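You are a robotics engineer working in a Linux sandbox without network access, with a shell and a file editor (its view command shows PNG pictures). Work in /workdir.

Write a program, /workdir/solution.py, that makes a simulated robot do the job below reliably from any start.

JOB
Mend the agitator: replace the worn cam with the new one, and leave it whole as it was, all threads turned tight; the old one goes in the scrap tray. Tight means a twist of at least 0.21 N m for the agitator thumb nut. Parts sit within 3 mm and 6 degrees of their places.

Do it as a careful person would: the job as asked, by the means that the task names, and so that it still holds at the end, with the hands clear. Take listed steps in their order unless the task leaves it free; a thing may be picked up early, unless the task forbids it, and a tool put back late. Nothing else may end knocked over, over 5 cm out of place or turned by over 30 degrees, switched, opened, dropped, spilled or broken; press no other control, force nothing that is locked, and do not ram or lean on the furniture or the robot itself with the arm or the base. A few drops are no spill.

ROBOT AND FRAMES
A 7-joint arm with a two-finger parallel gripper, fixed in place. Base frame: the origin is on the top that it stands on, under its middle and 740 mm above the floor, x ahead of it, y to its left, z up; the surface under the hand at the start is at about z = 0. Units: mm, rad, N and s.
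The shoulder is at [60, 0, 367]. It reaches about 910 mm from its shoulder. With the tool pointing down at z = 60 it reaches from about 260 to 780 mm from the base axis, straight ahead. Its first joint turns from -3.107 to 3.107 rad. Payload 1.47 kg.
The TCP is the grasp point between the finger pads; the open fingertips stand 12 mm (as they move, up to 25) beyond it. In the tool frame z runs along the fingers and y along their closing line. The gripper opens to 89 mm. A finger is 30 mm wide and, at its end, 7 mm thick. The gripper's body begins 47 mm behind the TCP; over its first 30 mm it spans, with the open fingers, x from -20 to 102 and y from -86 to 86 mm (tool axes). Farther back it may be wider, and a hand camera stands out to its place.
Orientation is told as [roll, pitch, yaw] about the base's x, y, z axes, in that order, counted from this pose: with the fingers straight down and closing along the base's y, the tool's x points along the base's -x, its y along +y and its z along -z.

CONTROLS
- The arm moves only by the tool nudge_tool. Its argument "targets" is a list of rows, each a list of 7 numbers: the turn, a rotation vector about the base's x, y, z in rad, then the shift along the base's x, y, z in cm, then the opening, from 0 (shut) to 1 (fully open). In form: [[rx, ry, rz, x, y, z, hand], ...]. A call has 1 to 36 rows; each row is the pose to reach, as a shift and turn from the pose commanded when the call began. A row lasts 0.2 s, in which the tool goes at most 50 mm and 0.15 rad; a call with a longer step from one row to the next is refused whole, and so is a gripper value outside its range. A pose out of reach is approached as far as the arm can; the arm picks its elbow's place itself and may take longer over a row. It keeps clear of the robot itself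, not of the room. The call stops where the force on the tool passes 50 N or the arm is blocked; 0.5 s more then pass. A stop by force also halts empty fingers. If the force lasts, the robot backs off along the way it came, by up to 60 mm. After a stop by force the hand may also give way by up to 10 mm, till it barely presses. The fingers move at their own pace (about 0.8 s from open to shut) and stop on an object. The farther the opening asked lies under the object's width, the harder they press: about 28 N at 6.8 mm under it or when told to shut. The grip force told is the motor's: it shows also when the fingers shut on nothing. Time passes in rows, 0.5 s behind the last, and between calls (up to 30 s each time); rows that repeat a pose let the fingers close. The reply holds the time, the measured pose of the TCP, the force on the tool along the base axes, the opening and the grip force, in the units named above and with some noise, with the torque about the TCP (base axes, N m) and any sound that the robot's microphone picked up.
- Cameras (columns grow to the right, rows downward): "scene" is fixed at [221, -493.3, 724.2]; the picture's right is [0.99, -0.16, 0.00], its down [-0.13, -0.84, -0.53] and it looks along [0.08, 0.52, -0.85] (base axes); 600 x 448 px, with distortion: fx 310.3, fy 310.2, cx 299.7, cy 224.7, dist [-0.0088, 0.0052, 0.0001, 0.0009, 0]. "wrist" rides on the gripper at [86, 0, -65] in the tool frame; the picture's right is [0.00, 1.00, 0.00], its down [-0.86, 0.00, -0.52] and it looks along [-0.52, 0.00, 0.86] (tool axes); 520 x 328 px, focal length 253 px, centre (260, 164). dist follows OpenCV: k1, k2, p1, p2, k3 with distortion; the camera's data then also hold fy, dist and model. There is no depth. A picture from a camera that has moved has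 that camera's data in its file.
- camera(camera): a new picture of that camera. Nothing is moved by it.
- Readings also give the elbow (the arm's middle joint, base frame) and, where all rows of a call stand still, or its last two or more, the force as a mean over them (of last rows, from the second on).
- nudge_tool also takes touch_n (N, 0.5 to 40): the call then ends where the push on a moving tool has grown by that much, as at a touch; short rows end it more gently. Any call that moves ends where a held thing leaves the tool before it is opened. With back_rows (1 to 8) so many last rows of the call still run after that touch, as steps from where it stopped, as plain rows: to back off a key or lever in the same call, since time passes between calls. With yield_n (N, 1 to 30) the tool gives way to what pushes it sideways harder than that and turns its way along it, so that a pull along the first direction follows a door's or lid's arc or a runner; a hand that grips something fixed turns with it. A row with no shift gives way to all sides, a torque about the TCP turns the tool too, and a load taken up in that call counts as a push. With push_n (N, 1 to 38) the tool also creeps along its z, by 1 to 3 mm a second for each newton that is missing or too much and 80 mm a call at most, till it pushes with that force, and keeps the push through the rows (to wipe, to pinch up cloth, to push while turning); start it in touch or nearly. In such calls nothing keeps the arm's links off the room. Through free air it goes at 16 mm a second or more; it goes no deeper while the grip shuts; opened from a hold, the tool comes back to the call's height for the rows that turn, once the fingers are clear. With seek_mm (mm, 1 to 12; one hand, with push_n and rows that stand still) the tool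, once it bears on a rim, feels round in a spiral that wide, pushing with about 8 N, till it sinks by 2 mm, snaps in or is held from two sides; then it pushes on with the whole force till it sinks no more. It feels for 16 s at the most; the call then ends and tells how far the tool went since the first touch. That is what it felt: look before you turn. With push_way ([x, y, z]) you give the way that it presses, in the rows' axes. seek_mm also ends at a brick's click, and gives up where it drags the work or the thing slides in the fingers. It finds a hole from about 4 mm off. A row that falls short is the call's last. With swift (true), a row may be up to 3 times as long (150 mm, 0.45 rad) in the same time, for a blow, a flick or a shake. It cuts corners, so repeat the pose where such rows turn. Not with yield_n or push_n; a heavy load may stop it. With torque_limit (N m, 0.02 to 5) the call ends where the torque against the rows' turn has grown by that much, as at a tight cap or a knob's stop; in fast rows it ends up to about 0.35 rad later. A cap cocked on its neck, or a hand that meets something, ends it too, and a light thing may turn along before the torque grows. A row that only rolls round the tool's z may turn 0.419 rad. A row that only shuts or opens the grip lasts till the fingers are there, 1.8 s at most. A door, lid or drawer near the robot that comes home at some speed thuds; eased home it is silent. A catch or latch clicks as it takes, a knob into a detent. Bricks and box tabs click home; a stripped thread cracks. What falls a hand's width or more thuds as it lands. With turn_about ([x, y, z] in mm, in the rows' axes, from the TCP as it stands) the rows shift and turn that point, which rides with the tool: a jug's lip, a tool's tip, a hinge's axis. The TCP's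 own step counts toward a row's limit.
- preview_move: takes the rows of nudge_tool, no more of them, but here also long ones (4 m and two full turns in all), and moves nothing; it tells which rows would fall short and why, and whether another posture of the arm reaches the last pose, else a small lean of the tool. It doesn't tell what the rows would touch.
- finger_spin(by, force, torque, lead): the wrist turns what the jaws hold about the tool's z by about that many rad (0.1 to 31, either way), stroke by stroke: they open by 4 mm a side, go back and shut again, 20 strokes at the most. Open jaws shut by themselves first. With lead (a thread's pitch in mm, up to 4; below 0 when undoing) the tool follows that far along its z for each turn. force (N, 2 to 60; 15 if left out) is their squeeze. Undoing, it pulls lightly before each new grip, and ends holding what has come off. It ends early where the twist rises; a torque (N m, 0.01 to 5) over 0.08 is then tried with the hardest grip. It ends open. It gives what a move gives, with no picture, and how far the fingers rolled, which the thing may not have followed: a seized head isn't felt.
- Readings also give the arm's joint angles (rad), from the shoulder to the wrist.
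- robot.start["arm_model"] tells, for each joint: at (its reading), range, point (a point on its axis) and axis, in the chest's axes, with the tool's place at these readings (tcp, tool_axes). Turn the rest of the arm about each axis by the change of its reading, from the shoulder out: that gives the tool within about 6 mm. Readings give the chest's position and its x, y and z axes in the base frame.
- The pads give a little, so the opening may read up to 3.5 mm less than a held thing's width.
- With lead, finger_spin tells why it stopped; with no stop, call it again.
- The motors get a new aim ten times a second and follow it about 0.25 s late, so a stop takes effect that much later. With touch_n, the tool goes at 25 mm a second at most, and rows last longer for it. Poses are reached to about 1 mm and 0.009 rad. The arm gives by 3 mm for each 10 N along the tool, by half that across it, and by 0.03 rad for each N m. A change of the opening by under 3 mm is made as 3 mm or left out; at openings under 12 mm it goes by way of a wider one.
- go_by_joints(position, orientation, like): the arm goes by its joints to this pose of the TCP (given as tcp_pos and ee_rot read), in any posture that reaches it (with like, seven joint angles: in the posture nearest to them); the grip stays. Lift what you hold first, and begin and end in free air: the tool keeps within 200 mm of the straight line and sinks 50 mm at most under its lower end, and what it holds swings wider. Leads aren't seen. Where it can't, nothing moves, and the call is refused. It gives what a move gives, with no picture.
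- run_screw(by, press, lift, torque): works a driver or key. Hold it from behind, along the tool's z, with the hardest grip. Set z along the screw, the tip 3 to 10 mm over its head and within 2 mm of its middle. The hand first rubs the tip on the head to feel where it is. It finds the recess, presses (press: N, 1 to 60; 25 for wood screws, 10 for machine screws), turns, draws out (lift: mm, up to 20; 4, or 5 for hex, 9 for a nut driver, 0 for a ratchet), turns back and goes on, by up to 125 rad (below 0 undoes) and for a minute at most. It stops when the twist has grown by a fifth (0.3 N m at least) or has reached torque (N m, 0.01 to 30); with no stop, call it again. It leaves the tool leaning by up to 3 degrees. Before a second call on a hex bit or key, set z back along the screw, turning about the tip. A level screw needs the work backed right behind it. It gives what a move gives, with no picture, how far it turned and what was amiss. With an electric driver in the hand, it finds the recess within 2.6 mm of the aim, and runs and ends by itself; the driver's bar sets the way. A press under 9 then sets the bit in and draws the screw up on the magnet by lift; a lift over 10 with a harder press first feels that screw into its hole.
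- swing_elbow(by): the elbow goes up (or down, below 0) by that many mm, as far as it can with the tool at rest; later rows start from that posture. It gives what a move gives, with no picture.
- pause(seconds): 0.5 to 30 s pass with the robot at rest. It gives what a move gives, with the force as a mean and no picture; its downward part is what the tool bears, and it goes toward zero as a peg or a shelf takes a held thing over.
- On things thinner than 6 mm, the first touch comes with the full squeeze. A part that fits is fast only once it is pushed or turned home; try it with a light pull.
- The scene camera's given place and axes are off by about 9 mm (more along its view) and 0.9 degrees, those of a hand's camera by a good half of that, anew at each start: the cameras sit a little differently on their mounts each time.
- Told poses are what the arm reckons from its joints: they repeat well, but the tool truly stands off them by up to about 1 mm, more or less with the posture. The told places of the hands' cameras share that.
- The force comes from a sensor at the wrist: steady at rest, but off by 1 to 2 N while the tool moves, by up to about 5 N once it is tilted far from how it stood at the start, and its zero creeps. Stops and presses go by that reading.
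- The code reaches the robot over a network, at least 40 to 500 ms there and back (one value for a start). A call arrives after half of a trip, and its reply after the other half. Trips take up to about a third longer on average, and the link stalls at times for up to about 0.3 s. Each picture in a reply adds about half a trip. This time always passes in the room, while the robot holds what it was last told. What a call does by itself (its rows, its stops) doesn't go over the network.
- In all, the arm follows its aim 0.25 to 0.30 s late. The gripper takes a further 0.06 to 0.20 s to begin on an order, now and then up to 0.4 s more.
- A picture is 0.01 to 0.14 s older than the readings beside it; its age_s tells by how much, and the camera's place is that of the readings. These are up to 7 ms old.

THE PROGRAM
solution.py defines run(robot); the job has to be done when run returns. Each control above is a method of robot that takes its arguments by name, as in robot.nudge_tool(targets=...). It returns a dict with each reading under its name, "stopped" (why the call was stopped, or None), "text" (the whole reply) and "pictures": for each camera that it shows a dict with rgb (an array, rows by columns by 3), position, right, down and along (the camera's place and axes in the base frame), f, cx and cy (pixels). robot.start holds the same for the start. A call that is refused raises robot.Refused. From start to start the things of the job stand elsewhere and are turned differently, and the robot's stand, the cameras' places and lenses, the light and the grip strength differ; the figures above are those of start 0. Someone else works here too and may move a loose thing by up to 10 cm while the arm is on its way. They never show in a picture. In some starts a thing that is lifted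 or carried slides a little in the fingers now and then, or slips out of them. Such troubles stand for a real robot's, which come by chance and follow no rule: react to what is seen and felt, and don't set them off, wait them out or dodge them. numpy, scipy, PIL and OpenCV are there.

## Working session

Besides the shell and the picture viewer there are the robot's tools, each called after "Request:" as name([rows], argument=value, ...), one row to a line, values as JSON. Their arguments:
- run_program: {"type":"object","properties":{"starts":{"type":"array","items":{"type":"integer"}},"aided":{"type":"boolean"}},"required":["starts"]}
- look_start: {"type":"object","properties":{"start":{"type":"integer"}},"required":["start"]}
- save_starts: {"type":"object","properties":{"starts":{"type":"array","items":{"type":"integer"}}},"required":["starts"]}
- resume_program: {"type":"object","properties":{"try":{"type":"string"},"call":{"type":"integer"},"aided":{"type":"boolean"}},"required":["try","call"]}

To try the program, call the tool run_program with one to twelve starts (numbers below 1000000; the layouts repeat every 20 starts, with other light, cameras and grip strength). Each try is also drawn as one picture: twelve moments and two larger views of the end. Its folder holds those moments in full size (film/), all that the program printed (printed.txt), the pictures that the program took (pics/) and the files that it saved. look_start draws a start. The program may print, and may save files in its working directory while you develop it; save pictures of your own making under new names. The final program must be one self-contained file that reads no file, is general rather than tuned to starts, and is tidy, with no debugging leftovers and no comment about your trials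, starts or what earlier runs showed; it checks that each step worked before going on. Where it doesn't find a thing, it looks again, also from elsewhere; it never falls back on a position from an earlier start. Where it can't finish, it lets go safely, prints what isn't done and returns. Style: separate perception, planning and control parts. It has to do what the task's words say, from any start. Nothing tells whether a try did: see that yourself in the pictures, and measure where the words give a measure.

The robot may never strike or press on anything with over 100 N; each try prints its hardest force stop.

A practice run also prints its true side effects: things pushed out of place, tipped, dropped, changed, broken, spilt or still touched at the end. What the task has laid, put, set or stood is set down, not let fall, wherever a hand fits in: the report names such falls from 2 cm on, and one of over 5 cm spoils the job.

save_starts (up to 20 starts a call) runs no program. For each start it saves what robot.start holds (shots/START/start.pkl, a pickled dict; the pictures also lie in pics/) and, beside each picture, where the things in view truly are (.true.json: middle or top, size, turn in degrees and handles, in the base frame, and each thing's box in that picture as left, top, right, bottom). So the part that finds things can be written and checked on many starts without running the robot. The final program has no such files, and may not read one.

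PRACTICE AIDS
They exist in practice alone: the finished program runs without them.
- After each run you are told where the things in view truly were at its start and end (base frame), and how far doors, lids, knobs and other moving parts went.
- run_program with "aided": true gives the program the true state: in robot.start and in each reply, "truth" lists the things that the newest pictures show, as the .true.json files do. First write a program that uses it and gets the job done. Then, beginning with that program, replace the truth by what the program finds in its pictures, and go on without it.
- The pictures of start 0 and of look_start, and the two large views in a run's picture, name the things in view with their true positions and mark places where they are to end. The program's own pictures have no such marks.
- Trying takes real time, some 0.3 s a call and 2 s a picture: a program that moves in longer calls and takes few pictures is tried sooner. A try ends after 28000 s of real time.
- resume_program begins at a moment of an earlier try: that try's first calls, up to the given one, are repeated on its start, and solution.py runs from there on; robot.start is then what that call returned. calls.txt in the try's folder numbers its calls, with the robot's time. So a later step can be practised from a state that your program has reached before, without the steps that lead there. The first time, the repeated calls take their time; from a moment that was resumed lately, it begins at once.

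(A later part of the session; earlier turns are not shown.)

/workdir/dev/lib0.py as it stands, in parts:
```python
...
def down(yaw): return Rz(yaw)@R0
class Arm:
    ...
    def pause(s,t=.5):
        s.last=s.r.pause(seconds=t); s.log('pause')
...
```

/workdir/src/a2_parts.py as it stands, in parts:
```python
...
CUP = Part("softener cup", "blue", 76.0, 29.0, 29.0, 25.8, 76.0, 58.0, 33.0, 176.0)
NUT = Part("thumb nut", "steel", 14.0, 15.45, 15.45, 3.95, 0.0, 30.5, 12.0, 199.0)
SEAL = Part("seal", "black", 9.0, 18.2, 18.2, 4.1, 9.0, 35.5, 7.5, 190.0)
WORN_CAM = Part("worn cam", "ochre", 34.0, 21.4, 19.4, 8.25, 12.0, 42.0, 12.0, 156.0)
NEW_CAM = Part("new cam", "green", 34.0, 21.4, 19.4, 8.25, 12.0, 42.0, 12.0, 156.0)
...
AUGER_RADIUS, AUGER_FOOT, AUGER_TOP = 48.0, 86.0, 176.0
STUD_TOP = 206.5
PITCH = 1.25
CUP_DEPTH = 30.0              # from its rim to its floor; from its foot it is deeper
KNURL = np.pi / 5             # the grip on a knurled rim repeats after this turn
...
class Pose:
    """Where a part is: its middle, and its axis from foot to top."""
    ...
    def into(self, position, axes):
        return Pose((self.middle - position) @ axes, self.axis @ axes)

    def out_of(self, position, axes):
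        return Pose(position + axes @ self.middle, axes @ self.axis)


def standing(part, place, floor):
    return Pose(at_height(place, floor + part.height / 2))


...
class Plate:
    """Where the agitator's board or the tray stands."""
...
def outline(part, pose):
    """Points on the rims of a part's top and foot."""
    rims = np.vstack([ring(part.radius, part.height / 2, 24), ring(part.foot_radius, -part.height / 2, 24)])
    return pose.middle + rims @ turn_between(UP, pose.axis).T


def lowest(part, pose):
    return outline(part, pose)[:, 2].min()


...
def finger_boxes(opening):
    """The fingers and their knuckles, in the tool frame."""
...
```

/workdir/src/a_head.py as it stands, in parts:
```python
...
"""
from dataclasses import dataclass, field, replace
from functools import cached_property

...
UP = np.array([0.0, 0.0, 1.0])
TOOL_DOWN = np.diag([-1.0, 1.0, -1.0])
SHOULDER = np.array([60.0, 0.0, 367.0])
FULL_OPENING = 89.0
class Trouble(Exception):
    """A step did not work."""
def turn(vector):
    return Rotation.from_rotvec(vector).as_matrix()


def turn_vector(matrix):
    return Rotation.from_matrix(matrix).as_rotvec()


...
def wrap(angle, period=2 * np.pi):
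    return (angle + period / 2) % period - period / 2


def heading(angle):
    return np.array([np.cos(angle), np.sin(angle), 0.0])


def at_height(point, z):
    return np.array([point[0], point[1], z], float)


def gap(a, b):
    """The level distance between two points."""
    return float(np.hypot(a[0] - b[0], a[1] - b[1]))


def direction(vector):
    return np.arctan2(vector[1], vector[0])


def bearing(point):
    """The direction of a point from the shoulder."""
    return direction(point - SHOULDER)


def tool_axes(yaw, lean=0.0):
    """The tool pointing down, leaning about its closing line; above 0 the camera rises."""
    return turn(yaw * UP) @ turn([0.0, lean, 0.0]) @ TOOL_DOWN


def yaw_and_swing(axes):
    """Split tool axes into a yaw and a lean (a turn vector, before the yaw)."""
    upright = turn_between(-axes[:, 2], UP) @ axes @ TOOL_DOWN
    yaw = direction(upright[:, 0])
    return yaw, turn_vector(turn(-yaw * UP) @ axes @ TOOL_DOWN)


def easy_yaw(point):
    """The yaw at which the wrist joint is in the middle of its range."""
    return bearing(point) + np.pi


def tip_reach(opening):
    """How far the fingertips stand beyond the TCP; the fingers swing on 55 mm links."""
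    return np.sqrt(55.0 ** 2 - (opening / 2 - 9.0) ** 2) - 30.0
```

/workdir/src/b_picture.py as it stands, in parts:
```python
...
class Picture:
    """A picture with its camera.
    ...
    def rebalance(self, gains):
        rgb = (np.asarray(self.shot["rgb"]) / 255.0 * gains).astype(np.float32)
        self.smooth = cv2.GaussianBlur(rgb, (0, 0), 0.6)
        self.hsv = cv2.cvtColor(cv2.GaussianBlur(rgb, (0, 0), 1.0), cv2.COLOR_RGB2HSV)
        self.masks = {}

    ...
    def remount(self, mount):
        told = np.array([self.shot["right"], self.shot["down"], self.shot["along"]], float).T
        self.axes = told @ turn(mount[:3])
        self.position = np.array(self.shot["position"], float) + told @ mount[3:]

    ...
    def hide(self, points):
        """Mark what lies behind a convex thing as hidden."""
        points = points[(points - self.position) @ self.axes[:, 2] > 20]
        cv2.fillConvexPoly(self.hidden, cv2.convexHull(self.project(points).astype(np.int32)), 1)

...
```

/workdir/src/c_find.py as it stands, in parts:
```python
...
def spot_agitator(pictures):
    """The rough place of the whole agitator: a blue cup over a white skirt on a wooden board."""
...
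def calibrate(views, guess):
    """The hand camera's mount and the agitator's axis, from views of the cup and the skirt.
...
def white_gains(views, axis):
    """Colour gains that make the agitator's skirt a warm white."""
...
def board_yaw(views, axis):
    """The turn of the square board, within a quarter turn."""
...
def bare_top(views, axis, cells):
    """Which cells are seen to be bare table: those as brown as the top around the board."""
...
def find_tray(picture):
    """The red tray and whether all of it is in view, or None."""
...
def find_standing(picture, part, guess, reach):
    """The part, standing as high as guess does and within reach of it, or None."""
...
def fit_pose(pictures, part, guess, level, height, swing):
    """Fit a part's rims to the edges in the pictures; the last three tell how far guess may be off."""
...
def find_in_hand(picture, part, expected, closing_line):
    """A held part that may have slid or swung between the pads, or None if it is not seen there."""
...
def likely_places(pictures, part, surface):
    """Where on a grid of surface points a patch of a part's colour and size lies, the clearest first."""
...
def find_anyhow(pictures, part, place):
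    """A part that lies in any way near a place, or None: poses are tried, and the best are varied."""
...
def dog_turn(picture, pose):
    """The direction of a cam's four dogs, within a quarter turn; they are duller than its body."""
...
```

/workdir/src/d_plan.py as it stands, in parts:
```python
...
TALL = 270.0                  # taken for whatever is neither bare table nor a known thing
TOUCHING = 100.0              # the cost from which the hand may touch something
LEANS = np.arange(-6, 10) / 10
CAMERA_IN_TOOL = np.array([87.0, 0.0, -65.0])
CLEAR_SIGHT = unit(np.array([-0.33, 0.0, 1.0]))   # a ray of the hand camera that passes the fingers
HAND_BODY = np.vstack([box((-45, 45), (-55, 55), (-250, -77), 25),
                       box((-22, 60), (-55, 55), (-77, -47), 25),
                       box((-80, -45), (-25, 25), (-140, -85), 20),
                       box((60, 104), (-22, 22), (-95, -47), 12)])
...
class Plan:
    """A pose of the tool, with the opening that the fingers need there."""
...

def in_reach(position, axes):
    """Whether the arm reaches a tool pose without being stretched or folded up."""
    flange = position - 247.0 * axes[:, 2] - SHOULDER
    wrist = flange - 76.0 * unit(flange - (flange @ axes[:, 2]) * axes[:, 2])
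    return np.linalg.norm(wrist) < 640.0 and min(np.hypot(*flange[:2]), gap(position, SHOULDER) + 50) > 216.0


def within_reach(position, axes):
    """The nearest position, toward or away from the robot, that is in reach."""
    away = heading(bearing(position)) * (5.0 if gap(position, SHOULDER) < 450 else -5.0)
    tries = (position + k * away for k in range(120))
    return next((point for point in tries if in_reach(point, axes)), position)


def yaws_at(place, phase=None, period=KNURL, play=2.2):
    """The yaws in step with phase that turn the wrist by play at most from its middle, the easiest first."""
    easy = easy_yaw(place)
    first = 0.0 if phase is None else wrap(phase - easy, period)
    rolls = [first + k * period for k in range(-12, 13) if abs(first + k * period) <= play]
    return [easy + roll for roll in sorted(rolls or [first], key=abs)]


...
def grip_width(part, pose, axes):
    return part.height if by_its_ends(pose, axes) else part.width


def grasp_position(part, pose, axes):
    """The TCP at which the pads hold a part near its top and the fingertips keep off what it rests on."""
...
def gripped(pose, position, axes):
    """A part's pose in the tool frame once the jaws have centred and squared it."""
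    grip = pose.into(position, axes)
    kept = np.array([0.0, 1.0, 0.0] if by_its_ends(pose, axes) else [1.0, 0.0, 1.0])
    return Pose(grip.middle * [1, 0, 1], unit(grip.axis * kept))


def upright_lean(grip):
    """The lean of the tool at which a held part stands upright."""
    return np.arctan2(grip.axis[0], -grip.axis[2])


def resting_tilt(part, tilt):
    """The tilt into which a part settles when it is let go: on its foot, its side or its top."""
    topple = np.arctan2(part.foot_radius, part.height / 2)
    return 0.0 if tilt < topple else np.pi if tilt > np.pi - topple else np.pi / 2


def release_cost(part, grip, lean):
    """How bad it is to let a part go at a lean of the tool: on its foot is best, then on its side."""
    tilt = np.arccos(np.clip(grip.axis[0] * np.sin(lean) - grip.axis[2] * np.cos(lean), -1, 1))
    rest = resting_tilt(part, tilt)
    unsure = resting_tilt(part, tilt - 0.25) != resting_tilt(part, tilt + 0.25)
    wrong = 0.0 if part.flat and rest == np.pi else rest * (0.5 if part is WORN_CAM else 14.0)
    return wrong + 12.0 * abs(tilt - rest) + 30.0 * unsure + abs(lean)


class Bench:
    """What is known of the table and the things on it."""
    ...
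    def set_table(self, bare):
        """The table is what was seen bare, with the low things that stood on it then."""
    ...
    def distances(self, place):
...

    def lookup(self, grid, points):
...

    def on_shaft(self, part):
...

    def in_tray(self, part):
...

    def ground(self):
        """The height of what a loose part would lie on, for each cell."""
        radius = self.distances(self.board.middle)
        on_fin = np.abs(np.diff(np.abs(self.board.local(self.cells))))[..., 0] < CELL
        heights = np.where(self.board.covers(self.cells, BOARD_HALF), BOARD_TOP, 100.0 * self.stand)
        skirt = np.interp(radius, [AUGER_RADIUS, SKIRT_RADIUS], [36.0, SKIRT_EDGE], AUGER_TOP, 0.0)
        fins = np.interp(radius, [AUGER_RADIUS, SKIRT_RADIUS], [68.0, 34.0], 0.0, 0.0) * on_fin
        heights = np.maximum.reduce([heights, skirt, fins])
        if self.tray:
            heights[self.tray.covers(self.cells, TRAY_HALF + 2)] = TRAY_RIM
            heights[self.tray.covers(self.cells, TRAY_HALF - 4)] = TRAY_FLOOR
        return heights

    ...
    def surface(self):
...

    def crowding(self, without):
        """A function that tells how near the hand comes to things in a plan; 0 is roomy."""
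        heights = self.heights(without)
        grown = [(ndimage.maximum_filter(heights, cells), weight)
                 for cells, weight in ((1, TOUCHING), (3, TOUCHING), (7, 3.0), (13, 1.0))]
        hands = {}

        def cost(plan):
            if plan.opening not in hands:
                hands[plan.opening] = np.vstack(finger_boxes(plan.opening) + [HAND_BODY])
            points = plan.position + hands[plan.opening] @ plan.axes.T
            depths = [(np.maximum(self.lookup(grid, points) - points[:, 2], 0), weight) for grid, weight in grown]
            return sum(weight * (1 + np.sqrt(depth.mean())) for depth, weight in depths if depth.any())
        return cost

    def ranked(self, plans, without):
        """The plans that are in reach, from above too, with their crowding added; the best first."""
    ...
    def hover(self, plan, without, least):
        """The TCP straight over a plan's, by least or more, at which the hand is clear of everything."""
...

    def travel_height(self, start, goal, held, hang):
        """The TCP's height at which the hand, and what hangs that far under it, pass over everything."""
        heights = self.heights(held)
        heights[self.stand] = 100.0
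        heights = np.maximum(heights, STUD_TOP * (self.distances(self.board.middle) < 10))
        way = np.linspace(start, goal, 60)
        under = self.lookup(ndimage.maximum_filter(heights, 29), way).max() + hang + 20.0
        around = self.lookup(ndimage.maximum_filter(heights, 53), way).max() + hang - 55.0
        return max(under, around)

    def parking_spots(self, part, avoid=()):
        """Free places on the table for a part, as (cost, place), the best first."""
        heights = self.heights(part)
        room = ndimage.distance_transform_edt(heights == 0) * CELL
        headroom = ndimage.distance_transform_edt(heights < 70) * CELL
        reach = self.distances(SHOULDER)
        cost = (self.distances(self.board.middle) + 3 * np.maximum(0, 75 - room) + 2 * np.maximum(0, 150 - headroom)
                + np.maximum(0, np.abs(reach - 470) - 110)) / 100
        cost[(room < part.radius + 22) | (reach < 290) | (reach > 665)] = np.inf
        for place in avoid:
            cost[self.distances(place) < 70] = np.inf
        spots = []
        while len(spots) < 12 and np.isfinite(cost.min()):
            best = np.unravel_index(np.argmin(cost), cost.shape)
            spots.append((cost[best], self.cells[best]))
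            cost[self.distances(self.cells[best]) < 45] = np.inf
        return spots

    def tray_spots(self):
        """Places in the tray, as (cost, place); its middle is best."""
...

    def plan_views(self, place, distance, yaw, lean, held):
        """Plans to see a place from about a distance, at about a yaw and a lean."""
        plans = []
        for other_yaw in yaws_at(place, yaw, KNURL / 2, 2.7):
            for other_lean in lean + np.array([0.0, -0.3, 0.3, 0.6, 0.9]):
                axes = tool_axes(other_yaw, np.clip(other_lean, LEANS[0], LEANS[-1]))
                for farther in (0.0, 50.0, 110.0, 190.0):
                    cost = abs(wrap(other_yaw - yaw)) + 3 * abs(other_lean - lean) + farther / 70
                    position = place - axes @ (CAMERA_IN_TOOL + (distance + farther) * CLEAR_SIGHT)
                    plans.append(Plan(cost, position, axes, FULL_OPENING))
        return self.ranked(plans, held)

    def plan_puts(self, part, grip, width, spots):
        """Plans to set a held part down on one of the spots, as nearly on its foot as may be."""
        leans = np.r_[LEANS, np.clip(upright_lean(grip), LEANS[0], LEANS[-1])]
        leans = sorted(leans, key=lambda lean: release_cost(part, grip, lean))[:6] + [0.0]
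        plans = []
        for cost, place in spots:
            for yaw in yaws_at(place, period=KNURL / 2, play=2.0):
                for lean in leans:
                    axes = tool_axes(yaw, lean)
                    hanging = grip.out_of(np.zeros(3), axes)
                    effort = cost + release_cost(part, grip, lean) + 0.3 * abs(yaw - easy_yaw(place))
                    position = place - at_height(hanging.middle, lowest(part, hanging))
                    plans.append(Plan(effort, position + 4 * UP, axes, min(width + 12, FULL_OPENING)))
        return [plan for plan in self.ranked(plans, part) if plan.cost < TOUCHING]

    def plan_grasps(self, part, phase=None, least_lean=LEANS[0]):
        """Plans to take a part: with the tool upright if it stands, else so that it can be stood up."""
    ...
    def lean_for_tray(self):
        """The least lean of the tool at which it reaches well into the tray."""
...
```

```bash
cd /workdir && cat > src/e_arm.py <<'EOF'
# ======================================================================================
# Control: the arm
# ======================================================================================

STILL = (np.zeros(3), np.zeros(3))


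class Arm:
    """Moves the tool, and keeps track of the pose that was last commanded (the aim)."""

    def __init__(self, robot):
        self.robot = robot
        self.reading = robot.start
        self.opening = FULL_OPENING
        self.load = None          # the width of the part that is being carried
        self.heard = ""
        self.aim_here()

    @property
    def position(self):
        return np.array(self.reading["tcp_pos"], float)

    @property
    def axes(self):
        return Rotation.from_euler("xyz", self.reading["ee_rot"]).as_matrix() @ TOOL_DOWN

    @property
    def yaw(self):
        return yaw_and_swing(self.axes)[0]

    @property
    def roll(self):
        """How far the wrist is turned from its middle."""
        joint = self.reading["joint angles"][6]
        return wrap(yaw_and_swing(self.aim_axes)[0] - easy_yaw(self.aim) + joint) - joint

    @property
    def crooked(self):
        """Whether the elbow has drifted to one side."""
        return abs(self.reading["joint angles"][2]) > 0.4

    @property
    def width(self):
        return self.reading["grip_width"]

    @property
    def fell_short(self):
        return "out of reach" in self.reading["text"]

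    def aim_here(self):
        self.aim, self.aim_axes = self.position, self.axes

    def take_reply(self, reply):
        self.reading = reply
        self.heard += f" {reply.get('heard', '')}".rstrip()
        if reply["stopped"] or self.fell_short:
            self.aim_here()
        if self.load is not None and self.width < self.load - 5.0:
            self.load = None
            raise Trouble("a part slipped out of the fingers")

    def rows(self, steps):
        return [[*map(float, spin), *map(float, shift / 10), float(self.opening / FULL_OPENING)] for spin, shift in steps]

    def steps_to(self, poses):
        return [(turn_vector(axes @ self.aim_axes.T), position - self.aim) for position, axes in poses]

    def send(self, steps, **options):
        """Run steps of (turn, shift) from the aim; tell whether the call was stopped."""
        reply = self.robot.nudge_tool(targets=self.rows(steps), **options)
        self.aim, self.aim_axes = self.aim + steps[-1][1], turn(steps[-1][0]) @ self.aim_axes
        self.take_reply(reply)
        return bool(reply["stopped"])

    def can_reach(self, poses):
        return "would fall short" not in self.robot.preview_move(targets=self.rows(self.steps_to(poses)))["text"]

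    def path(self, position, axes, step):
        """Poses from the aim to a goal that keep off the robot's column and the wrist's stop."""
        (yaw0, swing0), (yaw1, swing1) = yaw_and_swing(self.aim_axes), yaw_and_swing(axes)
        sweep = wrap(yaw1 - easy_yaw(position)) - self.roll + bearing(position) - bearing(self.aim)
        closest = min(gap(self.aim, SHOULDER), gap(position, SHOULDER), 300.0)

        def point(share):
            straight = self.aim + (position - self.aim) * share
            return straight + heading(bearing(straight)) * max(0.0, closest - gap(straight, SHOULDER))

        length = 20 * np.linalg.norm(np.diff([point(k / 20) for k in range(21)], axis=0), axis=1).max()
        count = int(np.ceil(max(length / step, (abs(sweep) + np.linalg.norm(swing1 - swing0)) / 0.13, 1)))
        return [(point(share), turn((yaw0 + sweep * share) * UP) @ turn(swing0 + (swing1 - swing0) * share) @ TOOL_DOWN)
                for share in np.arange(1, count + 1) / count]

    def move(self, position, axes=None, step=40.0):
        """Go through free air to a pose, or as near to it as the arm can."""
        axes = self.aim_axes if axes is None else axes
        while True:
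            poses = self.path(position, axes, step)
            if self.send(self.steps_to(poses[:22])):
                raise Trouble(f"the arm was stopped {self.reading['stopped']}")
            if len(poses) <= 22 or self.fell_short:
                break
        self.aim = self.aim + 0.5 * (self.position - self.aim)
        self.aim_axes = turn(0.5 * turn_vector(self.axes @ self.aim_axes.T)) @ self.aim_axes

    def rise(self, height, step=20.0):
        self.move(self.aim + height * UP, step=step)

    def bob(self, height=0.0, still=0):
        """One small step up or down from the aim, with rows at rest after it."""
        return self.send([(np.zeros(3), height * UP)] * (1 + still))

    def settle(self, position, axes, tolerance):
        """Go to a pose and correct it by the readings."""
        self.move(position, axes, step=25.0)
        for gain in (0.8, 0.7, 0.6, 0.5, 0.5):
            error, twist = position - self.position, turn_vector(axes @ self.axes.T)
            if np.hypot(*error[:2]) < tolerance and abs(error[2]) < 1.0 and np.linalg.norm(twist) < 0.01:
                return
            self.send([(gain * twist, gain * error)])
        if np.linalg.norm(position - self.position) > 3.0:
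            raise Trouble("the arm does not reach its aim")

    def lower(self, z, step=1.0, touch=3.0):
        """Go straight down to a height or to a touch; tell whether there was a touch."""
        for _ in range(8):
            drop = min(self.position[2] - z, 36 * step)
            if drop < 0.8:
                break
            count = min(int(np.ceil(drop / step)), 36)
            if self.send([(np.zeros(3), -UP * drop * (k + 1) / count) for k in range(count)], touch_n=touch):
                return True
        return False

    def push(self, force, rows, **options):
        """Press along the fingers with a force, and keep pressing."""
        self.send([STILL] * rows, push_n=force, **options)

    def relax(self):
        """Let the aim come up till the tool no longer presses."""
        for _ in range(4):
            if self.reading["force"][2] < 2.5:
                break
            self.bob(0.33 * self.reading["force"][2])
        self.aim_here()

    def screw(self, angle, about, step, **options):
        """Turn about an upright axis and follow a right-hand thread; tell whether it was stopped."""
        count = int(np.ceil(abs(angle) / step))
        lever = at_height(self.position - about, 0)
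        angles = angle * np.arange(1, count + 1) / count
        return self.send([(a * UP, turn(a * UP) @ lever - lever + UP * PITCH * a / (2 * np.pi)) for a in angles], **options)

    def jaws(self, opening):
        """Drive the fingers to an opening; give the width at which they stand."""
        self.load = None
        self.opening = np.clip(opening, 0.0, FULL_OPENING)
        self.bob(still=1)
        return self.width

    def wait(self, seconds):
        self.take_reply(self.robot.pause(seconds=seconds))

    def straighten(self):
        """Bring the elbow back into the upright plane through the tool, if the robot finds a way."""
        joints = self.reading["joint angles"]
        like = [float(bearing(self.position)), joints[1], 0.0, joints[3], 0.0, joints[5], float(-self.roll)]
        try:
            self.take_reply(self.robot.go_by_joints(position=self.reading["tcp_pos"],
                                                    orientation=self.reading["ee_rot"], like=like))
        except self.robot.Refused:
            return
        self.aim_here()


EOF
python3 - <<'EOF'
p='/workdir/src/d_plan.py'; s=open(p).read()
old=s[s.index('    def travel_height'):s.index('    def parking_spots')]
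s=s.replace(old,'''    def travel_height(self, way, hand, held):
        """The TCP's height at which points of the hand pass over everything, along a way of tool poses."""
        heights = np.where(self.stand, STAND_TOP, np.maximum(self.heights(held), CUP.height))
        heights = ndimage.maximum_filter(np.maximum(heights, STUD_TOP * (self.distances(self.board.middle) < 10)), 11)
        return 20.0 + max((self.lookup(heights, position + hand @ axes.T) - hand @ axes[2]).max()
                          for position, axes in way)

    def stack_top(self, without):
        """The height of the stud, or of the parts on it."""
        return max([STUD_TOP] + [pose.middle[2] + part.height / 2 for part, pose in self.poses.items()
                                 if part is not without and self.on_shaft(part)])

''')
s=s.replace("100.0 * self.stand","STAND_TOP * self.stand").replace("TOUCHING = 100.0 ","STAND_TOP = 100.0             # of the robot's own stand\nTOUCHING = 100.0 ")
s=s.replace('''def release_cost(''','''def settled(part, pose, floor):
    """How a part comes to rest that is let go in a pose."""
    tilt = resting_tilt(part, pose.tilt) % (np.pi if part.flat else np.inf)
    axis = np.cos(tilt) * UP + np.sin(tilt) * heading(direction(pose.axis))
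    return Pose(pose.middle + UP * (floor - lowest(part, Pose(pose.middle, axis))), axis)


def release_cost(''')
s=s.replace("position + 4 * UP, axes, min(width + 12, FULL_OPENING)))","position + PUT_MARGIN * UP, axes, min(width + 12, FULL_OPENING)))").replace("LEANS = np","PUT_MARGIN = 4.0              # a part's setting down is planned this far over its spot\nLEANS = np")
s=s.replace("np.vstack(finger_boxes(plan.opening) + [HAND_BODY])","hand_points(plan.opening)")
s=s.replace('''        hands = {}

        def cost(plan):
            if plan.opening not in hands:
                hands[plan.opening] = hand_points(plan.opening)
            points = plan.position + hands[plan.opening] @ plan.axes.T
''','''
        def cost(plan):
            points = plan.position + hand_points(plan.opening) @ plan.axes.T
''')
s=s.replace('''def in_reach(''','''@cache
def hand_points(opening):
    """Points that fill the hand, in the tool frame."""
    return np.vstack(finger_boxes(opening) + [HAND_BODY])


def in_reach(''',1)
open(p,'w').write(s)
p='/workdir/src/a_head.py'; s=open(p).read()
s=s.replace("from functools import cached_property","from functools import cache, cached_property")
open(p,'w').write(s)
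EOF
cat > src/f_job.py <<'EOF'
# ======================================================================================
# Control: handling parts
# ======================================================================================

SQUEEZE = 12.0                # the opening asked lies this far under a part's width
ATTEMPTS = 6


class Handler:
    """Looks for parts, takes them, carries them and sets them down."""

    def __init__(self, robot):
        self.robot = robot
        self.arm = Arm(robot)
        self.mount, self.gains = np.zeros(6), np.ones(3)
        self.bench = None
        self.held = None          # the part in the fingers
        self.grip = None          # its pose in the tool frame
        self.grip_yaws = {}       # the yaw at which each part was let go
        self.lost = {}            # where each part that is missing was last
        self.cup_sure = True      # whether it is known which end of the cup is its top

    @property
    def axis(self):
        return self.bench.board.middle

    @property
    def held_pose(self):
        return self.grip.out_of(self.arm.position, self.arm.axes)

    # ---- moving ----

    def route(self, position, axes, extra=0.0):
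        """Poses from over the aim to over a goal, high enough to pass everything between them."""
        arm = self.arm
        way = [(arm.aim, arm.aim_axes)] + arm.path(position, axes, 20.0)
        hand = np.vstack([hand_points(FULL_OPENING), hand_points(20.0)]
                         + ([outline(self.held, self.grip)] if self.held else []))
        height = self.bench.travel_height(way, hand, self.held) + extra
        return [(within_reach(at_height(point, max(point[2], height)), turned), turned) for point, turned in way]

    def travel(self, position, axes):
        """Go to a pose over everything that is in the way."""
        arm = self.arm
        if gap(arm.aim, position) > 25 or np.linalg.norm(turn_vector(axes @ arm.aim_axes.T)) > 0.2:
            tidy = arm.crooked and not self.held and gap(arm.aim, position) > 120
            route = self.route(position, axes, 60.0 * tidy)
            if route[0][0][2] > arm.aim[2] + 4:
                arm.move(*route[0])
            if tidy:
                arm.straighten()
            if route[-1][0][2] > position[2] + 4:
                arm.move(*route[-1])
                if gap(arm.position, route[-1][0]) > 20:
                    raise Trouble("a place is out of the arm's reach")
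        arm.move(position, axes)

    def choose(self, plans, purpose):
        """The first of the ranked plans that the robot says it reaches."""
        for rank in np.unique(1.5 ** np.arange(14) // 1).astype(int):
            for plan in plans[rank - 1:rank]:
                route = self.route(plan.position, plan.axes)
                if self.arm.can_reach(route[::5] + route[-1:] + [(plan.position, plan.axes)]):
                    return plan
        raise Trouble(f"the arm finds no way to {purpose}")

    # ---- looking ----

    def look(self):
        arm = self.arm
        arm.bob()
        picture = Picture(self.robot.camera(camera="wrist")["pictures"]["wrist"], self.mount, self.gains)
        for shape in finger_boxes(arm.width) + ([outline(self.held, self.grip)] if self.held else []):
            picture.hide(arm.position + shape @ arm.axes.T)
        return picture

    def look_at(self, place, distance, yaw=None):
        yaw = easy_yaw(place) if yaw is None else yaw
        plan = self.choose(self.bench.plan_views(place, distance, yaw, self.held), "look at a place")
        if not self.held:
            self.arm.opening = FULL_OPENING
        self.travel(plan.position, plan.axes)
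        return self.look()

    def views_of(self, place, distance):
        """Pictures of a place from three sides; none if the arm cannot bring it into view."""
        if not self.bench.plan_views(place, distance, easy_yaw(place), self.held):
            return []
        side = np.sign(self.arm.roll) or 1.0
        return [self.look_at(place, distance, easy_yaw(place) + side * roll) for roll in (2.0, 0.0, -2.0)]

    def survey(self):
        """Find the agitator, calibrate the hand camera on it and map the table around it."""
        views, self.mount, axis = self.find_agitator()
        self.gains = white_gains(views, axis)
        for view in views:
            view.remount(self.mount)
            view.rebalance(self.gains)
        self.bench = bench = Bench(Plate(axis, board_yaw(views, axis)))
        trays = sorted(filter(None, map(find_tray, views)), key=lambda tray: not tray[1])
        bench.tray = trays[0][0] if trays else None
        bench.set_table(bare_top(views, axis, bench.cells))
        for part in (WORN_CAM, SEAL, NUT, CUP):
            bench.poses[part] = standing(part, axis, part.seat)
        for place in likely_places(views, NEW_CAM, bench.surface())[:1]:
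            bench.poses[NEW_CAM] = standing(NEW_CAM, place, 0.0)

    def find_agitator(self):
        """Views of the agitator, the hand camera's mount and the agitator's axis."""
        arm = self.arm
        pictures = [Picture(shot) for shot in self.robot.start["pictures"].values()]
        for way in sorted((-1.3, -0.65, 0.0, 0.65, 1.3, 0.0), key=lambda way: abs(way - bearing(arm.position))):
            guess = spot_agitator(pictures)
            arm.move(at_height(arm.aim, max(arm.aim[2], 400.0)))
            if guess is not None:
                views = self.circle_around(guess)
                found = calibrate(views, guess)
                if found:
                    return views, *found
            position = at_height(SHOULDER + 420 * heading(way), 460.0)
            arm.move(at_height(arm.aim, 420.0))
            arm.move(position, tool_axes(easy_yaw(position), 0.45))
            pictures = [self.look(), Picture(self.robot.camera(camera="scene")["pictures"]["scene"])]
        raise Trouble("the agitator was not found")

    def circle_around(self, place):
        """Pictures all round from high over a place, then from close over the cup."""
        arm = self.arm
        side = np.sign(arm.roll) or 1.0
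        views = []
        for roll, aside, height in ((2.2, 0, 420), (0.75, 0, 420), (-0.75, 0, 420), (-2.2, 0, 420),
                                    (-1.8, 0, 295), (1.8, 0, 295), (0, -35, 295), (0, 35, 295)):
            axes = tool_axes(easy_yaw(place) + side * roll)
            arm.move(within_reach(at_height(place, height) + aside * axes[:, 1], axes), axes)
            if roll == 0.75 and arm.crooked:
                arm.straighten()
            views.append(self.look())
        return views

    def locate_tray(self):
        """Look at the tray till all of it is seen; if it is not where it was, look around for it."""
        bench = self.bench
        lookouts = bench.lookouts(self.axis)
        while lookouts:
            for _ in range(3 if bench.tray else 0):
                found = find_tray(self.look_at(bench.tray.middle, 400.0))
                if not found:
                    break
                bench.tray, whole = found
                if whole:
                    return
            for bench.tray, whole in filter(None, map(find_tray, self.views_of(lookouts.pop(0), 480.0))):
                if whole:
                    return
        raise Trouble("the scrap tray was not found")

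    def locate(self, part):
        """Make sure where a loose part is: look where it was last, then all around. Give pictures of it."""
        pose = self.bench.poses.get(part)
        pictures = []
        if pose is not None and pose.upright:
            picture = self.look_at(pose.middle, 175.0 + part.height / 2, self.grip_yaws.get(part))
            pictures = [picture] * self.see_standing(picture, part, 50.0)
        elif pose is not None:
            pictures = self.inspect(part, pose.middle, pose.axis)
        pictures = pictures or self.search(part)
        if part is CUP and not self.cup_sure and self.bench.poses[CUP].upright:
            self.check_cup_way_up()
        return pictures

    def see_standing(self, picture, part, reach):
        """Whether a part stands within reach of where it should; its place is noted."""
        seen = find_standing(picture, part, self.bench.poses[part], reach)
        if seen is not None:
            self.bench.poses[part] = seen
        return seen is not None

    def lose(self, part):
        if part in self.bench.poses:
            self.lost[part] = self.bench.poses.pop(part).middle

    def search(self, part):
        """Look over the table for a missing part, and closely at whatever may be it."""
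        self.lose(part)
        tried = []
        for lookout in self.bench.lookouts(self.lost.get(part, self.axis)):
            places = likely_places(self.views_of(lookout, 480.0), part, self.bench.surface())
            known = [pose.middle for other, pose in self.bench.poses.items() if not self.bench.on_shaft(other)]
            fresh = [place for place in places if sum(gap(place, old) < 20 for old in tried + 2 * known) < 2]
            for place in fresh[:3]:
                pictures = self.inspect(part, place, UP)
                if pictures:
                    return pictures
                tried.append(place)
        raise Trouble(f"the {part.name} was not found")

    def inspect(self, part, place, likely_axis):
        """Find how a part lies near a place; give the pictures that show it, if it is there."""
        pictures = self.views_of(place, 170.0 + part.height)
        pose = find_anyhow(pictures, part, place) if pictures else None
        if pose is None:
            return []
        if (part.flat and pose.axis[2] < 0) or (part is CUP and pose.axis @ likely_axis < 0):
            pose.axis = -pose.axis
        self.cup_sure &= part is not CUP
        self.bench.poses[part] = pose
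        self.lost.pop(part, None)
        return pictures

    def feel_cup_floor(self):
        """Put the shut fingers into the standing cup; tell whether they meet its floor where it should be."""
        arm, middle = self.arm, self.bench.poses[CUP].middle
        rim = middle[2] + CUP.height / 2 + tip_reach(0.0)
        plans = [Plan(0.0, at_height(middle, rim + 6), tool_axes(yaw), 0.0) for yaw in yaws_at(middle, arm.yaw)]
        plan = self.choose(self.bench.ranked(plans, CUP), "reach into the softener cup")
        self.travel(plan.position + 20 * UP, plan.axes)
        arm.jaws(0.0)
        arm.settle(plan.position, plan.axes, 0.6)
        arm.lower(rim - CUP_DEPTH - 7, 1.5)
        return abs(arm.position[2] - (rim - CUP_DEPTH)) < 4.0

    def check_cup_way_up(self):
        """Both ends of the cup look alike, but its floor is nearer to its top."""
        pose = self.bench.poses[CUP]
        if in_reach(pose.middle + 150 * UP, tool_axes(easy_yaw(pose.middle))):
            pose.axis = UP if self.feel_cup_floor() else -UP
            self.cup_sure = True
            self.arm.rise(CUP_DEPTH + 25)

    def check_grip(self):
        """Measure anew how the held part sits in the fingers, if its top faces the camera."""
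        arm, picture = self.arm, self.look()
        if -0.3 < upright_lean(self.grip) < 0.75:
            seen = find_in_hand(picture, self.held, self.held_pose, arm.axes[:, 1])
            if seen is not None and np.abs(outline(self.held, seen) - outline(self.held, self.held_pose)).max() > 0.6:
                self.grip = seen.into(arm.position, arm.axes)
        return picture

    # ---- taking and letting go ----

    def reach_round(self, part, plan):
        """From over a part, lower the open fingers round it; tell whether they got there."""
        arm = self.arm
        position = grasp_position(part, self.bench.poses[part], plan.axes)
        arm.settle(at_height(position, arm.aim[2] - 5), plan.axes, 0.5)
        above = arm.aim
        if arm.lower(position[2], 2.5) and arm.position[2] > position[2] + part.depth / 3:
            arm.move(above, step=20.0)
            return False
        return True

    def go_over(self, part, plan):
        """Bring the open fingers to just over a part."""
        self.arm.opening = plan.opening
        top = outline(part, self.bench.poses[part])[:, 2].max()
        self.travel(self.bench.hover(plan, part, top + 38.0 - plan.position[2]), plan.axes)

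    def close_on(self, part):
        arm, pose = self.arm, self.bench.poses[part]
        expected = grip_width(part, pose, arm.axes)
        if not -5.0 < arm.jaws(expected - SQUEEZE) - expected < 4.0:
            self.lose(part)
            raise Trouble(f"the fingers missed the {part.name}")
        self.note_grip(part, pose)

    def note_grip(self, part, pose):
        """Note how a part sits in the fingers while it still rests at the height of pose."""
        arm = self.arm
        grip = gripped(pose, arm.position, arm.axes)
        if pose.upright:
            picture = self.look()
            seen = find_standing(picture, part, grip.out_of(arm.position, arm.axes), 4.0)
            if seen is not None:
                grip = fit_pose([picture], part, seen, 2.0, 0.1, 0.001).into(arm.position, arm.axes)
        self.held, self.grip, arm.load = part, grip, arm.width

    def draw_up(self):
        """Lift the held part slowly off the table, or till it is clear of the shaft."""
        pose = self.held_pose
        clear = self.bench.stack_top(self.held) + 20 if gap(pose.middle, self.axis) < AUGER_RADIUS else 0.0
        self.arm.rise(max(clear - lowest(self.held, pose), 20.0), 8.0)

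    def let_go(self, floor):
        """Open the fingers and lift them off a part that rests at a height."""
        arm, part = self.arm, self.held
        pose = self.bench.poses[part] = settled(part, self.held_pose, floor)
        self.grip_yaws[part], self.held = arm.yaw, None
        arm.jaws(arm.width + 12)
        arm.rise(outline(part, pose)[:, 2].max() + 45.0 - arm.position[2], 15.0)

    def pick_up(self, part, least_lean=LEANS[0]):
        """Take a loose part, however it lies. A last look from just over it shows that it is still there."""
        bench, blocked = self.bench, []
        for _ in range(ATTEMPTS):
            pictures = self.locate(part)
            plans = [plan for plan in bench.plan_grasps(part, self.grip_yaws.get(part), least_lean)
                     if all(np.linalg.norm(plan.axes - axes) > 0.5 for axes in blocked)]
            plan = self.choose(plans, f"take the {part.name}")
            self.go_over(part, plan)
            if bench.poses[part].upright:
                pictures.append(self.look())
                if not self.see_standing(pictures[-1], part, 3.0):
                    self.lose(part)
                    continue
                bench.poses[part] = fit_pose(pictures, part, bench.poses[part], 3.0, 1.0, 0.001)
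            if self.reach_round(part, plan):
                self.close_on(part)
                self.draw_up()
                return
            blocked.append(plan.axes)
        raise Trouble(f"the {part.name} could not be picked up")

    def set_down(self, spots, leeway=8.0):
        """Lower the held part on to one of the spots; tell whether it came to bear there and was let go."""
        arm, part = self.arm, self.held
        plan = self.choose(self.bench.plan_puts(part, self.grip, arm.width, spots), f"set the {part.name} down")
        self.travel(plan.position + 40 * UP, plan.axes)
        self.check_grip()
        floor = spots[0][1][2]
        z = arm.position[2] + floor - lowest(part, self.held_pose)
        if not (arm.lower(z + 6, 5.0, 4.0) or arm.lower(z - leeway)) or arm.position[2] > z + leeway:
            arm.rise(40.0)
            return False
        self.let_go(floor)
        return True

    def park(self):
        """Set the held part down on a free piece of the table, and see that it is there."""
        part, blocked = self.held, []
        while not self.set_down(self.bench.parking_spots(part, blocked), 8.0 + 3 * len(blocked)):
            blocked.append(self.held_pose.middle)
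            if len(blocked) == ATTEMPTS:
                raise Trouble(f"there is no room to set the {part.name} down")
        if self.bench.poses[part].upright and not self.see_standing(self.look(), part, 25.0):
            self.locate(part)

    def fetch(self, part):
        """Take a part squarely from above; one that lies, or is far off, is first stood up nearby."""
        for _ in range(ATTEMPTS):
            self.pick_up(part)
            if self.bench.poses[part].upright and abs(upright_lean(self.grip)) < 0.05:
                return
            self.park()
        raise Trouble(f"the {part.name} cannot be taken squarely")

    def clear_hand(self):
        """After a mishap: set down what is still held, and bring the empty hand up."""
        arm = self.arm
        arm.load = None
        arm.wait(2.0)
        arm.relax()
        if self.held and arm.width < arm.opening + 3.0:
            self.bench.poses[self.held] = self.held_pose
            self.lose(self.held)
            self.held = None
        if self.held:
            arm.load = arm.width
            self.draw_up()
            self.park()
        elif arm.opening > 0:
            arm.jaws(arm.width + 12)
        arm.rise(50.0)


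# ======================================================================================
# Control: the job
# ======================================================================================

STROKE = 6 * KNURL
TIGHT = 0.21                  # N m


class Mender(Handler):
    """The steps of the repair. Each can be begun again after a mishap, with an empty hand."""

    def __init__(self, robot):
        super().__init__(robot)
        self.fitted = {WORN_CAM, SEAL, NUT, CUP}
        self.flats = None         # a yaw at which the jaws sit squarely on the knurled parts
        self.home_yaws = {}       # the yaw at which each part came off
        self.dogs = 0.0           # the direction of the worn cam's dogs

    def persist(self, step):
        """Do a step; after a mishap empty the hand, find what is missing and begin it again."""
        for attempt in range(ATTEMPTS):
            try:
                if attempt:
                    self.clear_hand()
                    for part in list(self.lost):
                        self.locate(part)
                step()
                return
            except (Trouble, self.robot.Refused) as mishap:
                last = mishap
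        raise Trouble(str(last))

    # ---- taking apart ----

    def reach_fitted(self, part, axes):
        plan = Plan(0.0, grasp_position(part, self.bench.poses[part], axes), axes, part.width + 24)
        self.go_over(part, plan)
        if not self.reach_round(part, plan):
            raise Trouble(f"something is in the way of the {part.name}")

    def lift_off(self, part, lean=0.0):
        """Draw a part up off the shaft."""
        if part is NUT:
            self.unscrew_nut()
        else:
            self.reach_fitted(part, tool_axes(yaws_at(self.axis, self.flats)[0], lean))
            self.close_on(part)
        self.fitted.remove(part)
        self.home_yaws[part] = self.arm.yaw
        self.draw_up()

    def remove(self, part):
        """Take a part off the agitator and stand it on the table."""
        if part in self.fitted:
            self.lift_off(part)
        elif self.bench.on_shaft(part):
            self.pick_up(part)
        if self.held:
            self.park()

    def feel_flats(self):
        """Find a yaw at which the jaws close farthest on the nut."""
        arm = self.arm
        yaws, widths = arm.yaw + KNURL * np.arange(3) / 3, []
        for yaw in yaws:
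            arm.move(arm.aim, tool_axes(yaw))
            widths.append(arm.jaws(NUT.width - SQUEEZE))
            arm.jaws(NUT.width + 12)
        wave = np.sum((widths - np.mean(widths)) * np.exp(2j * np.pi * yaws / KNURL))
        return np.angle(-wave) * KNURL / (2 * np.pi)

    def regrip_nut(self, rise, yaw):
        """Open the jaws, turn them to a yaw and grip the nut as if it stood that far over its seat."""
        arm, axes = self.arm, tool_axes(yaw)
        if arm.opening < NUT.width:
            arm.jaws(NUT.width + 12)
        arm.settle(grasp_position(NUT, standing(NUT, self.axis, NUT.seat + rise), axes), axes, 0.6)
        if abs(arm.jaws(NUT.width - SQUEEZE) - NUT.width) > 3.0:
            raise Trouble("the fingers missed the thumb nut")

    def holds_fast(self):
        """Pull lightly on what the fingers grip; if it holds, come back down."""
        arm = self.arm
        before = arm.position[2]
        arm.bob(3.0, still=2)
        if arm.position[2] - before > 1.3:
            return False
        arm.bob(-3.0)
        return True

    def unscrew_nut(self):
        """Turn the nut back, stroke by stroke, till it follows a light pull."""
        arm = self.arm
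        self.reach_fitted(NUT, tool_axes(easy_yaw(self.axis) - STROKE / 2))
        flats = self.feel_flats()
        self.flats = flats if self.flats is None else self.flats
        pose = self.bench.poses[NUT]
        for _ in range(20):
            self.regrip_nut(lowest(NUT, pose) - NUT.seat, yaws_at(self.axis, flats)[0] - STROKE / 2)
            grip = gripped(pose, arm.position, arm.axes)
            if arm.screw(STROKE, self.axis, 0.14):
                raise Trouble("the thumb nut does not turn")
            if not self.holds_fast():
                self.note_grip(NUT, grip.out_of(arm.position, arm.axes))
                return
            pose.middle[2] = min(pose.middle[2] + PITCH * STROKE / (2 * np.pi), STUD_TOP + NUT.height / 2)
        raise Trouble("the thumb nut does not come off")

    def scrap_worn_cam(self):
        """Draw the worn cam off the shaft and lay it in the tray."""
        bench = self.bench
        self.locate_tray()
        for _ in range(ATTEMPTS):
            if WORN_CAM in self.fitted:
                self.lift_off(WORN_CAM, bench.lean_for_tray())
                self.dogs = dog_turn(self.check_grip(), self.held_pose)
            elif bench.in_tray(WORN_CAM):
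                return
            elif not self.held:
                self.pick_up(WORN_CAM, bench.lean_for_tray() or LEANS[0])
            if self.set_down(bench.tray_spots()):
                self.locate(WORN_CAM)
            self.locate_tray()
        raise Trouble("the worn cam could not be laid in the tray")

    # ---- putting together ----

    def hold_over_shaft(self, yaw):
        """Bring the held part upright to just over the shaft; give the TCP's height with it on its seat."""
        arm, part = self.arm, self.held
        foot = self.bench.stack_top(part) + 3
        axes = tool_axes(yaw, upright_lean(self.grip))
        self.travel(standing(part, self.axis, foot + 20).middle - axes @ self.grip.middle, axes)
        self.check_grip()
        axes = tool_axes(yaw, upright_lean(self.grip))
        position = standing(part, self.axis, foot).middle - axes @ self.grip.middle
        arm.settle(position, axes, 0.3)
        return position[2] - foot + part.seat

    def see_seated(self, part):
        """Make sure by a picture that a part sits on its seat."""
        self.bench.poses[part] = seat = standing(part, self.axis, part.seat)
        seen = find_standing(self.look(), part, seat, 6.0)
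        if seen is None or gap(seen.middle, seat.middle) > 2.0:
            pictures = self.inspect(part, seat.middle, UP)
            seen = self.bench.poses[part]
            if not (pictures and seen.upright and np.linalg.norm(seen.middle - seat.middle) < 2.5):
                raise Trouble(f"the {part.name} is not on its seat")

    def slide_on(self, part):
        """Fetch a part and slide it down over the shaft to its seat, turned as it was before."""
        arm = self.arm
        self.fetch(part)
        if part is NEW_CAM:
            dogs = dog_turn(self.check_grip(), self.held_pose)
            self.home_yaws[part] = yaws_at(self.axis, arm.yaw + self.dogs - dogs, np.pi / 2)[0]
        seated = self.hold_over_shaft(self.home_yaws[part])
        for _ in range(4):
            arm.lower(seated - 3, 1.0, 7.0)
            if arm.position[2] < seated + 3.0:
                break
            arm.push(8.0, 4, seek_mm=4.0)
            arm.relax()
        else:
            raise Trouble(f"the {part.name} does not go down to its seat")
        self.let_go(part.seat)
        self.see_seated(part)

    def start_nut(self, yaw):
        """Set the nut on the stud and turn it till it withstands a light pull."""
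        arm = self.arm
        self.fetch(NUT)
        for _ in range(3):
            seated = self.hold_over_shaft(yaw)
            arm.lower(seated + 3, 0.7, 2.5)
            arm.bob(-0.8)
            arm.screw(-STROKE, self.held_pose.middle, 0.14)
            if self.holds_fast():
                self.held, arm.load = None, None
                self.fitted.add(NUT)
                self.bench.poses[NUT] = standing(NUT, self.axis, NUT.seat)
                return
        raise Trouble("the thumb nut does not catch the thread")

    def tighten(self):
        """Turn on in small steps; tell whether the twist has stayed well over what is asked."""
        arm = self.arm
        twists = [0.0]
        for _ in range(24):
            arm.screw(-0.03, self.axis, 0.015)
            twists.append(arm.reading["moment"][2])
            if min(twists[-2:]) > 1.5 * TIGHT and twists[-1] > 1.9 * TIGHT:
                return True
        return np.convolve(twists, np.ones(3) / 3).max() > 1.4 * TIGHT

    def screw_nut(self):
        """Run the nut down, stroke by stroke, and tighten it."""
        arm = self.arm
        flats = easy_yaw(self.axis) + STROKE / 2
        if NUT in self.fitted:
            self.reach_fitted(NUT, tool_axes(flats))
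            flats = self.feel_flats()
        else:
            self.start_nut(flats)
        for _ in range(20):
            self.regrip_nut(0.8, yaws_at(self.axis, flats)[0] + STROKE / 2)
            if arm.screw(-STROKE, self.axis, 0.105, torque_limit=0.18) and self.tighten():
                break
            flats = arm.yaw
        else:
            raise Trouble("the thumb nut does not come tight")
        arm.jaws(NUT.width + 20)
        arm.rise(35.0)
        self.see_seated(NUT)

    def snap_cup(self):
        """Set the cup on, and press on its floor with the shut fingers till it snaps home."""
        arm = self.arm
        arm.heard = ""
        self.slide_on(CUP)
        if not self.feel_cup_floor():
            self.cup_sure = False
            raise Trouble("the fingers do not meet the softener cup's floor")
        for force in (15.0, 23.0, 31.0, 38.0):
            if "snap" not in arm.heard:
                arm.push(force, 7)
        for _ in range(4):
            if "snap" not in arm.heard and arm.reading["force"][2] < 43.0:
                arm.bob(-1.0, still=2)
        arm.relax()
        arm.rise(CUP_DEPTH + 30, 10.0)
        arm.jaws(FULL_OPENING)
        if "snap" not in arm.heard.split("pop")[-1]:
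            raise Trouble("the softener cup did not snap home")
        self.see_seated(CUP)
        arm.rise(50.0)


def run(robot):
    mender = Mender(robot)
    steps = [("find the agitator", mender.survey),
             ("take off the softener cup", lambda: mender.remove(CUP)),
             ("take off the thumb nut", lambda: mender.remove(NUT)),
             ("take off the seal", lambda: mender.remove(SEAL)),
             ("put the worn cam in the scrap tray", mender.scrap_worn_cam),
             ("fit the new cam", lambda: mender.slide_on(NEW_CAM)),
             ("put the seal back", lambda: mender.slide_on(SEAL)),
             ("tighten the thumb nut", mender.screw_nut),
             ("press the softener cup home", mender.snap_cup)]
    for index, (_, step) in enumerate(steps):
        try:
            mender.persist(step)
        except Trouble as trouble:
            with suppress(Trouble, robot.Refused):
                mender.clear_hand()
            print(f"Stopped: {trouble}. Not done: {'; '.join(name for name, _ in steps[index:])}.")
            return
    print("The agitator is mended.")
EOF
python3 - <<'EOF'
p='/workdir/src/a_head.py'; s=open(p).read()
s=s.replace("from dataclasses import","from contextlib import suppress\nfrom dataclasses import")
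open(p,'w').write(s)
p='/workdir/src/d_plan.py'; s=open(p).read()
old=s[s.index('    def plan_views'):s.index('    def plan_puts')]
s=s.replace(old,'''    def plan_views(self, place, distance, yaw, held):
        """Plans to see a place from about a distance, at about a yaw."""
        plans = []
        for other in yaws_at(place, yaw, KNURL / 2, 2.4):
            for lean in (0.0, -0.3, 0.3, 0.6, 0.9):
                axes = tool_axes(other, lean)
                for farther in (0.0, 50.0, 110.0, 190.0):
                    position = place - axes @ (CAMERA_IN_TOOL + (distance + farther) * CLEAR_SIGHT)
                    plans.append(Plan(abs(wrap(other - yaw)) + 3 * abs(lean) + farther / 70, position, axes, FULL_OPENING))
        return [plan for plan in self.ranked(plans, held) if plan.cost < TOUCHING]

''')
open(p,'w').write(s)
EOF
```

```text
(no output)
```

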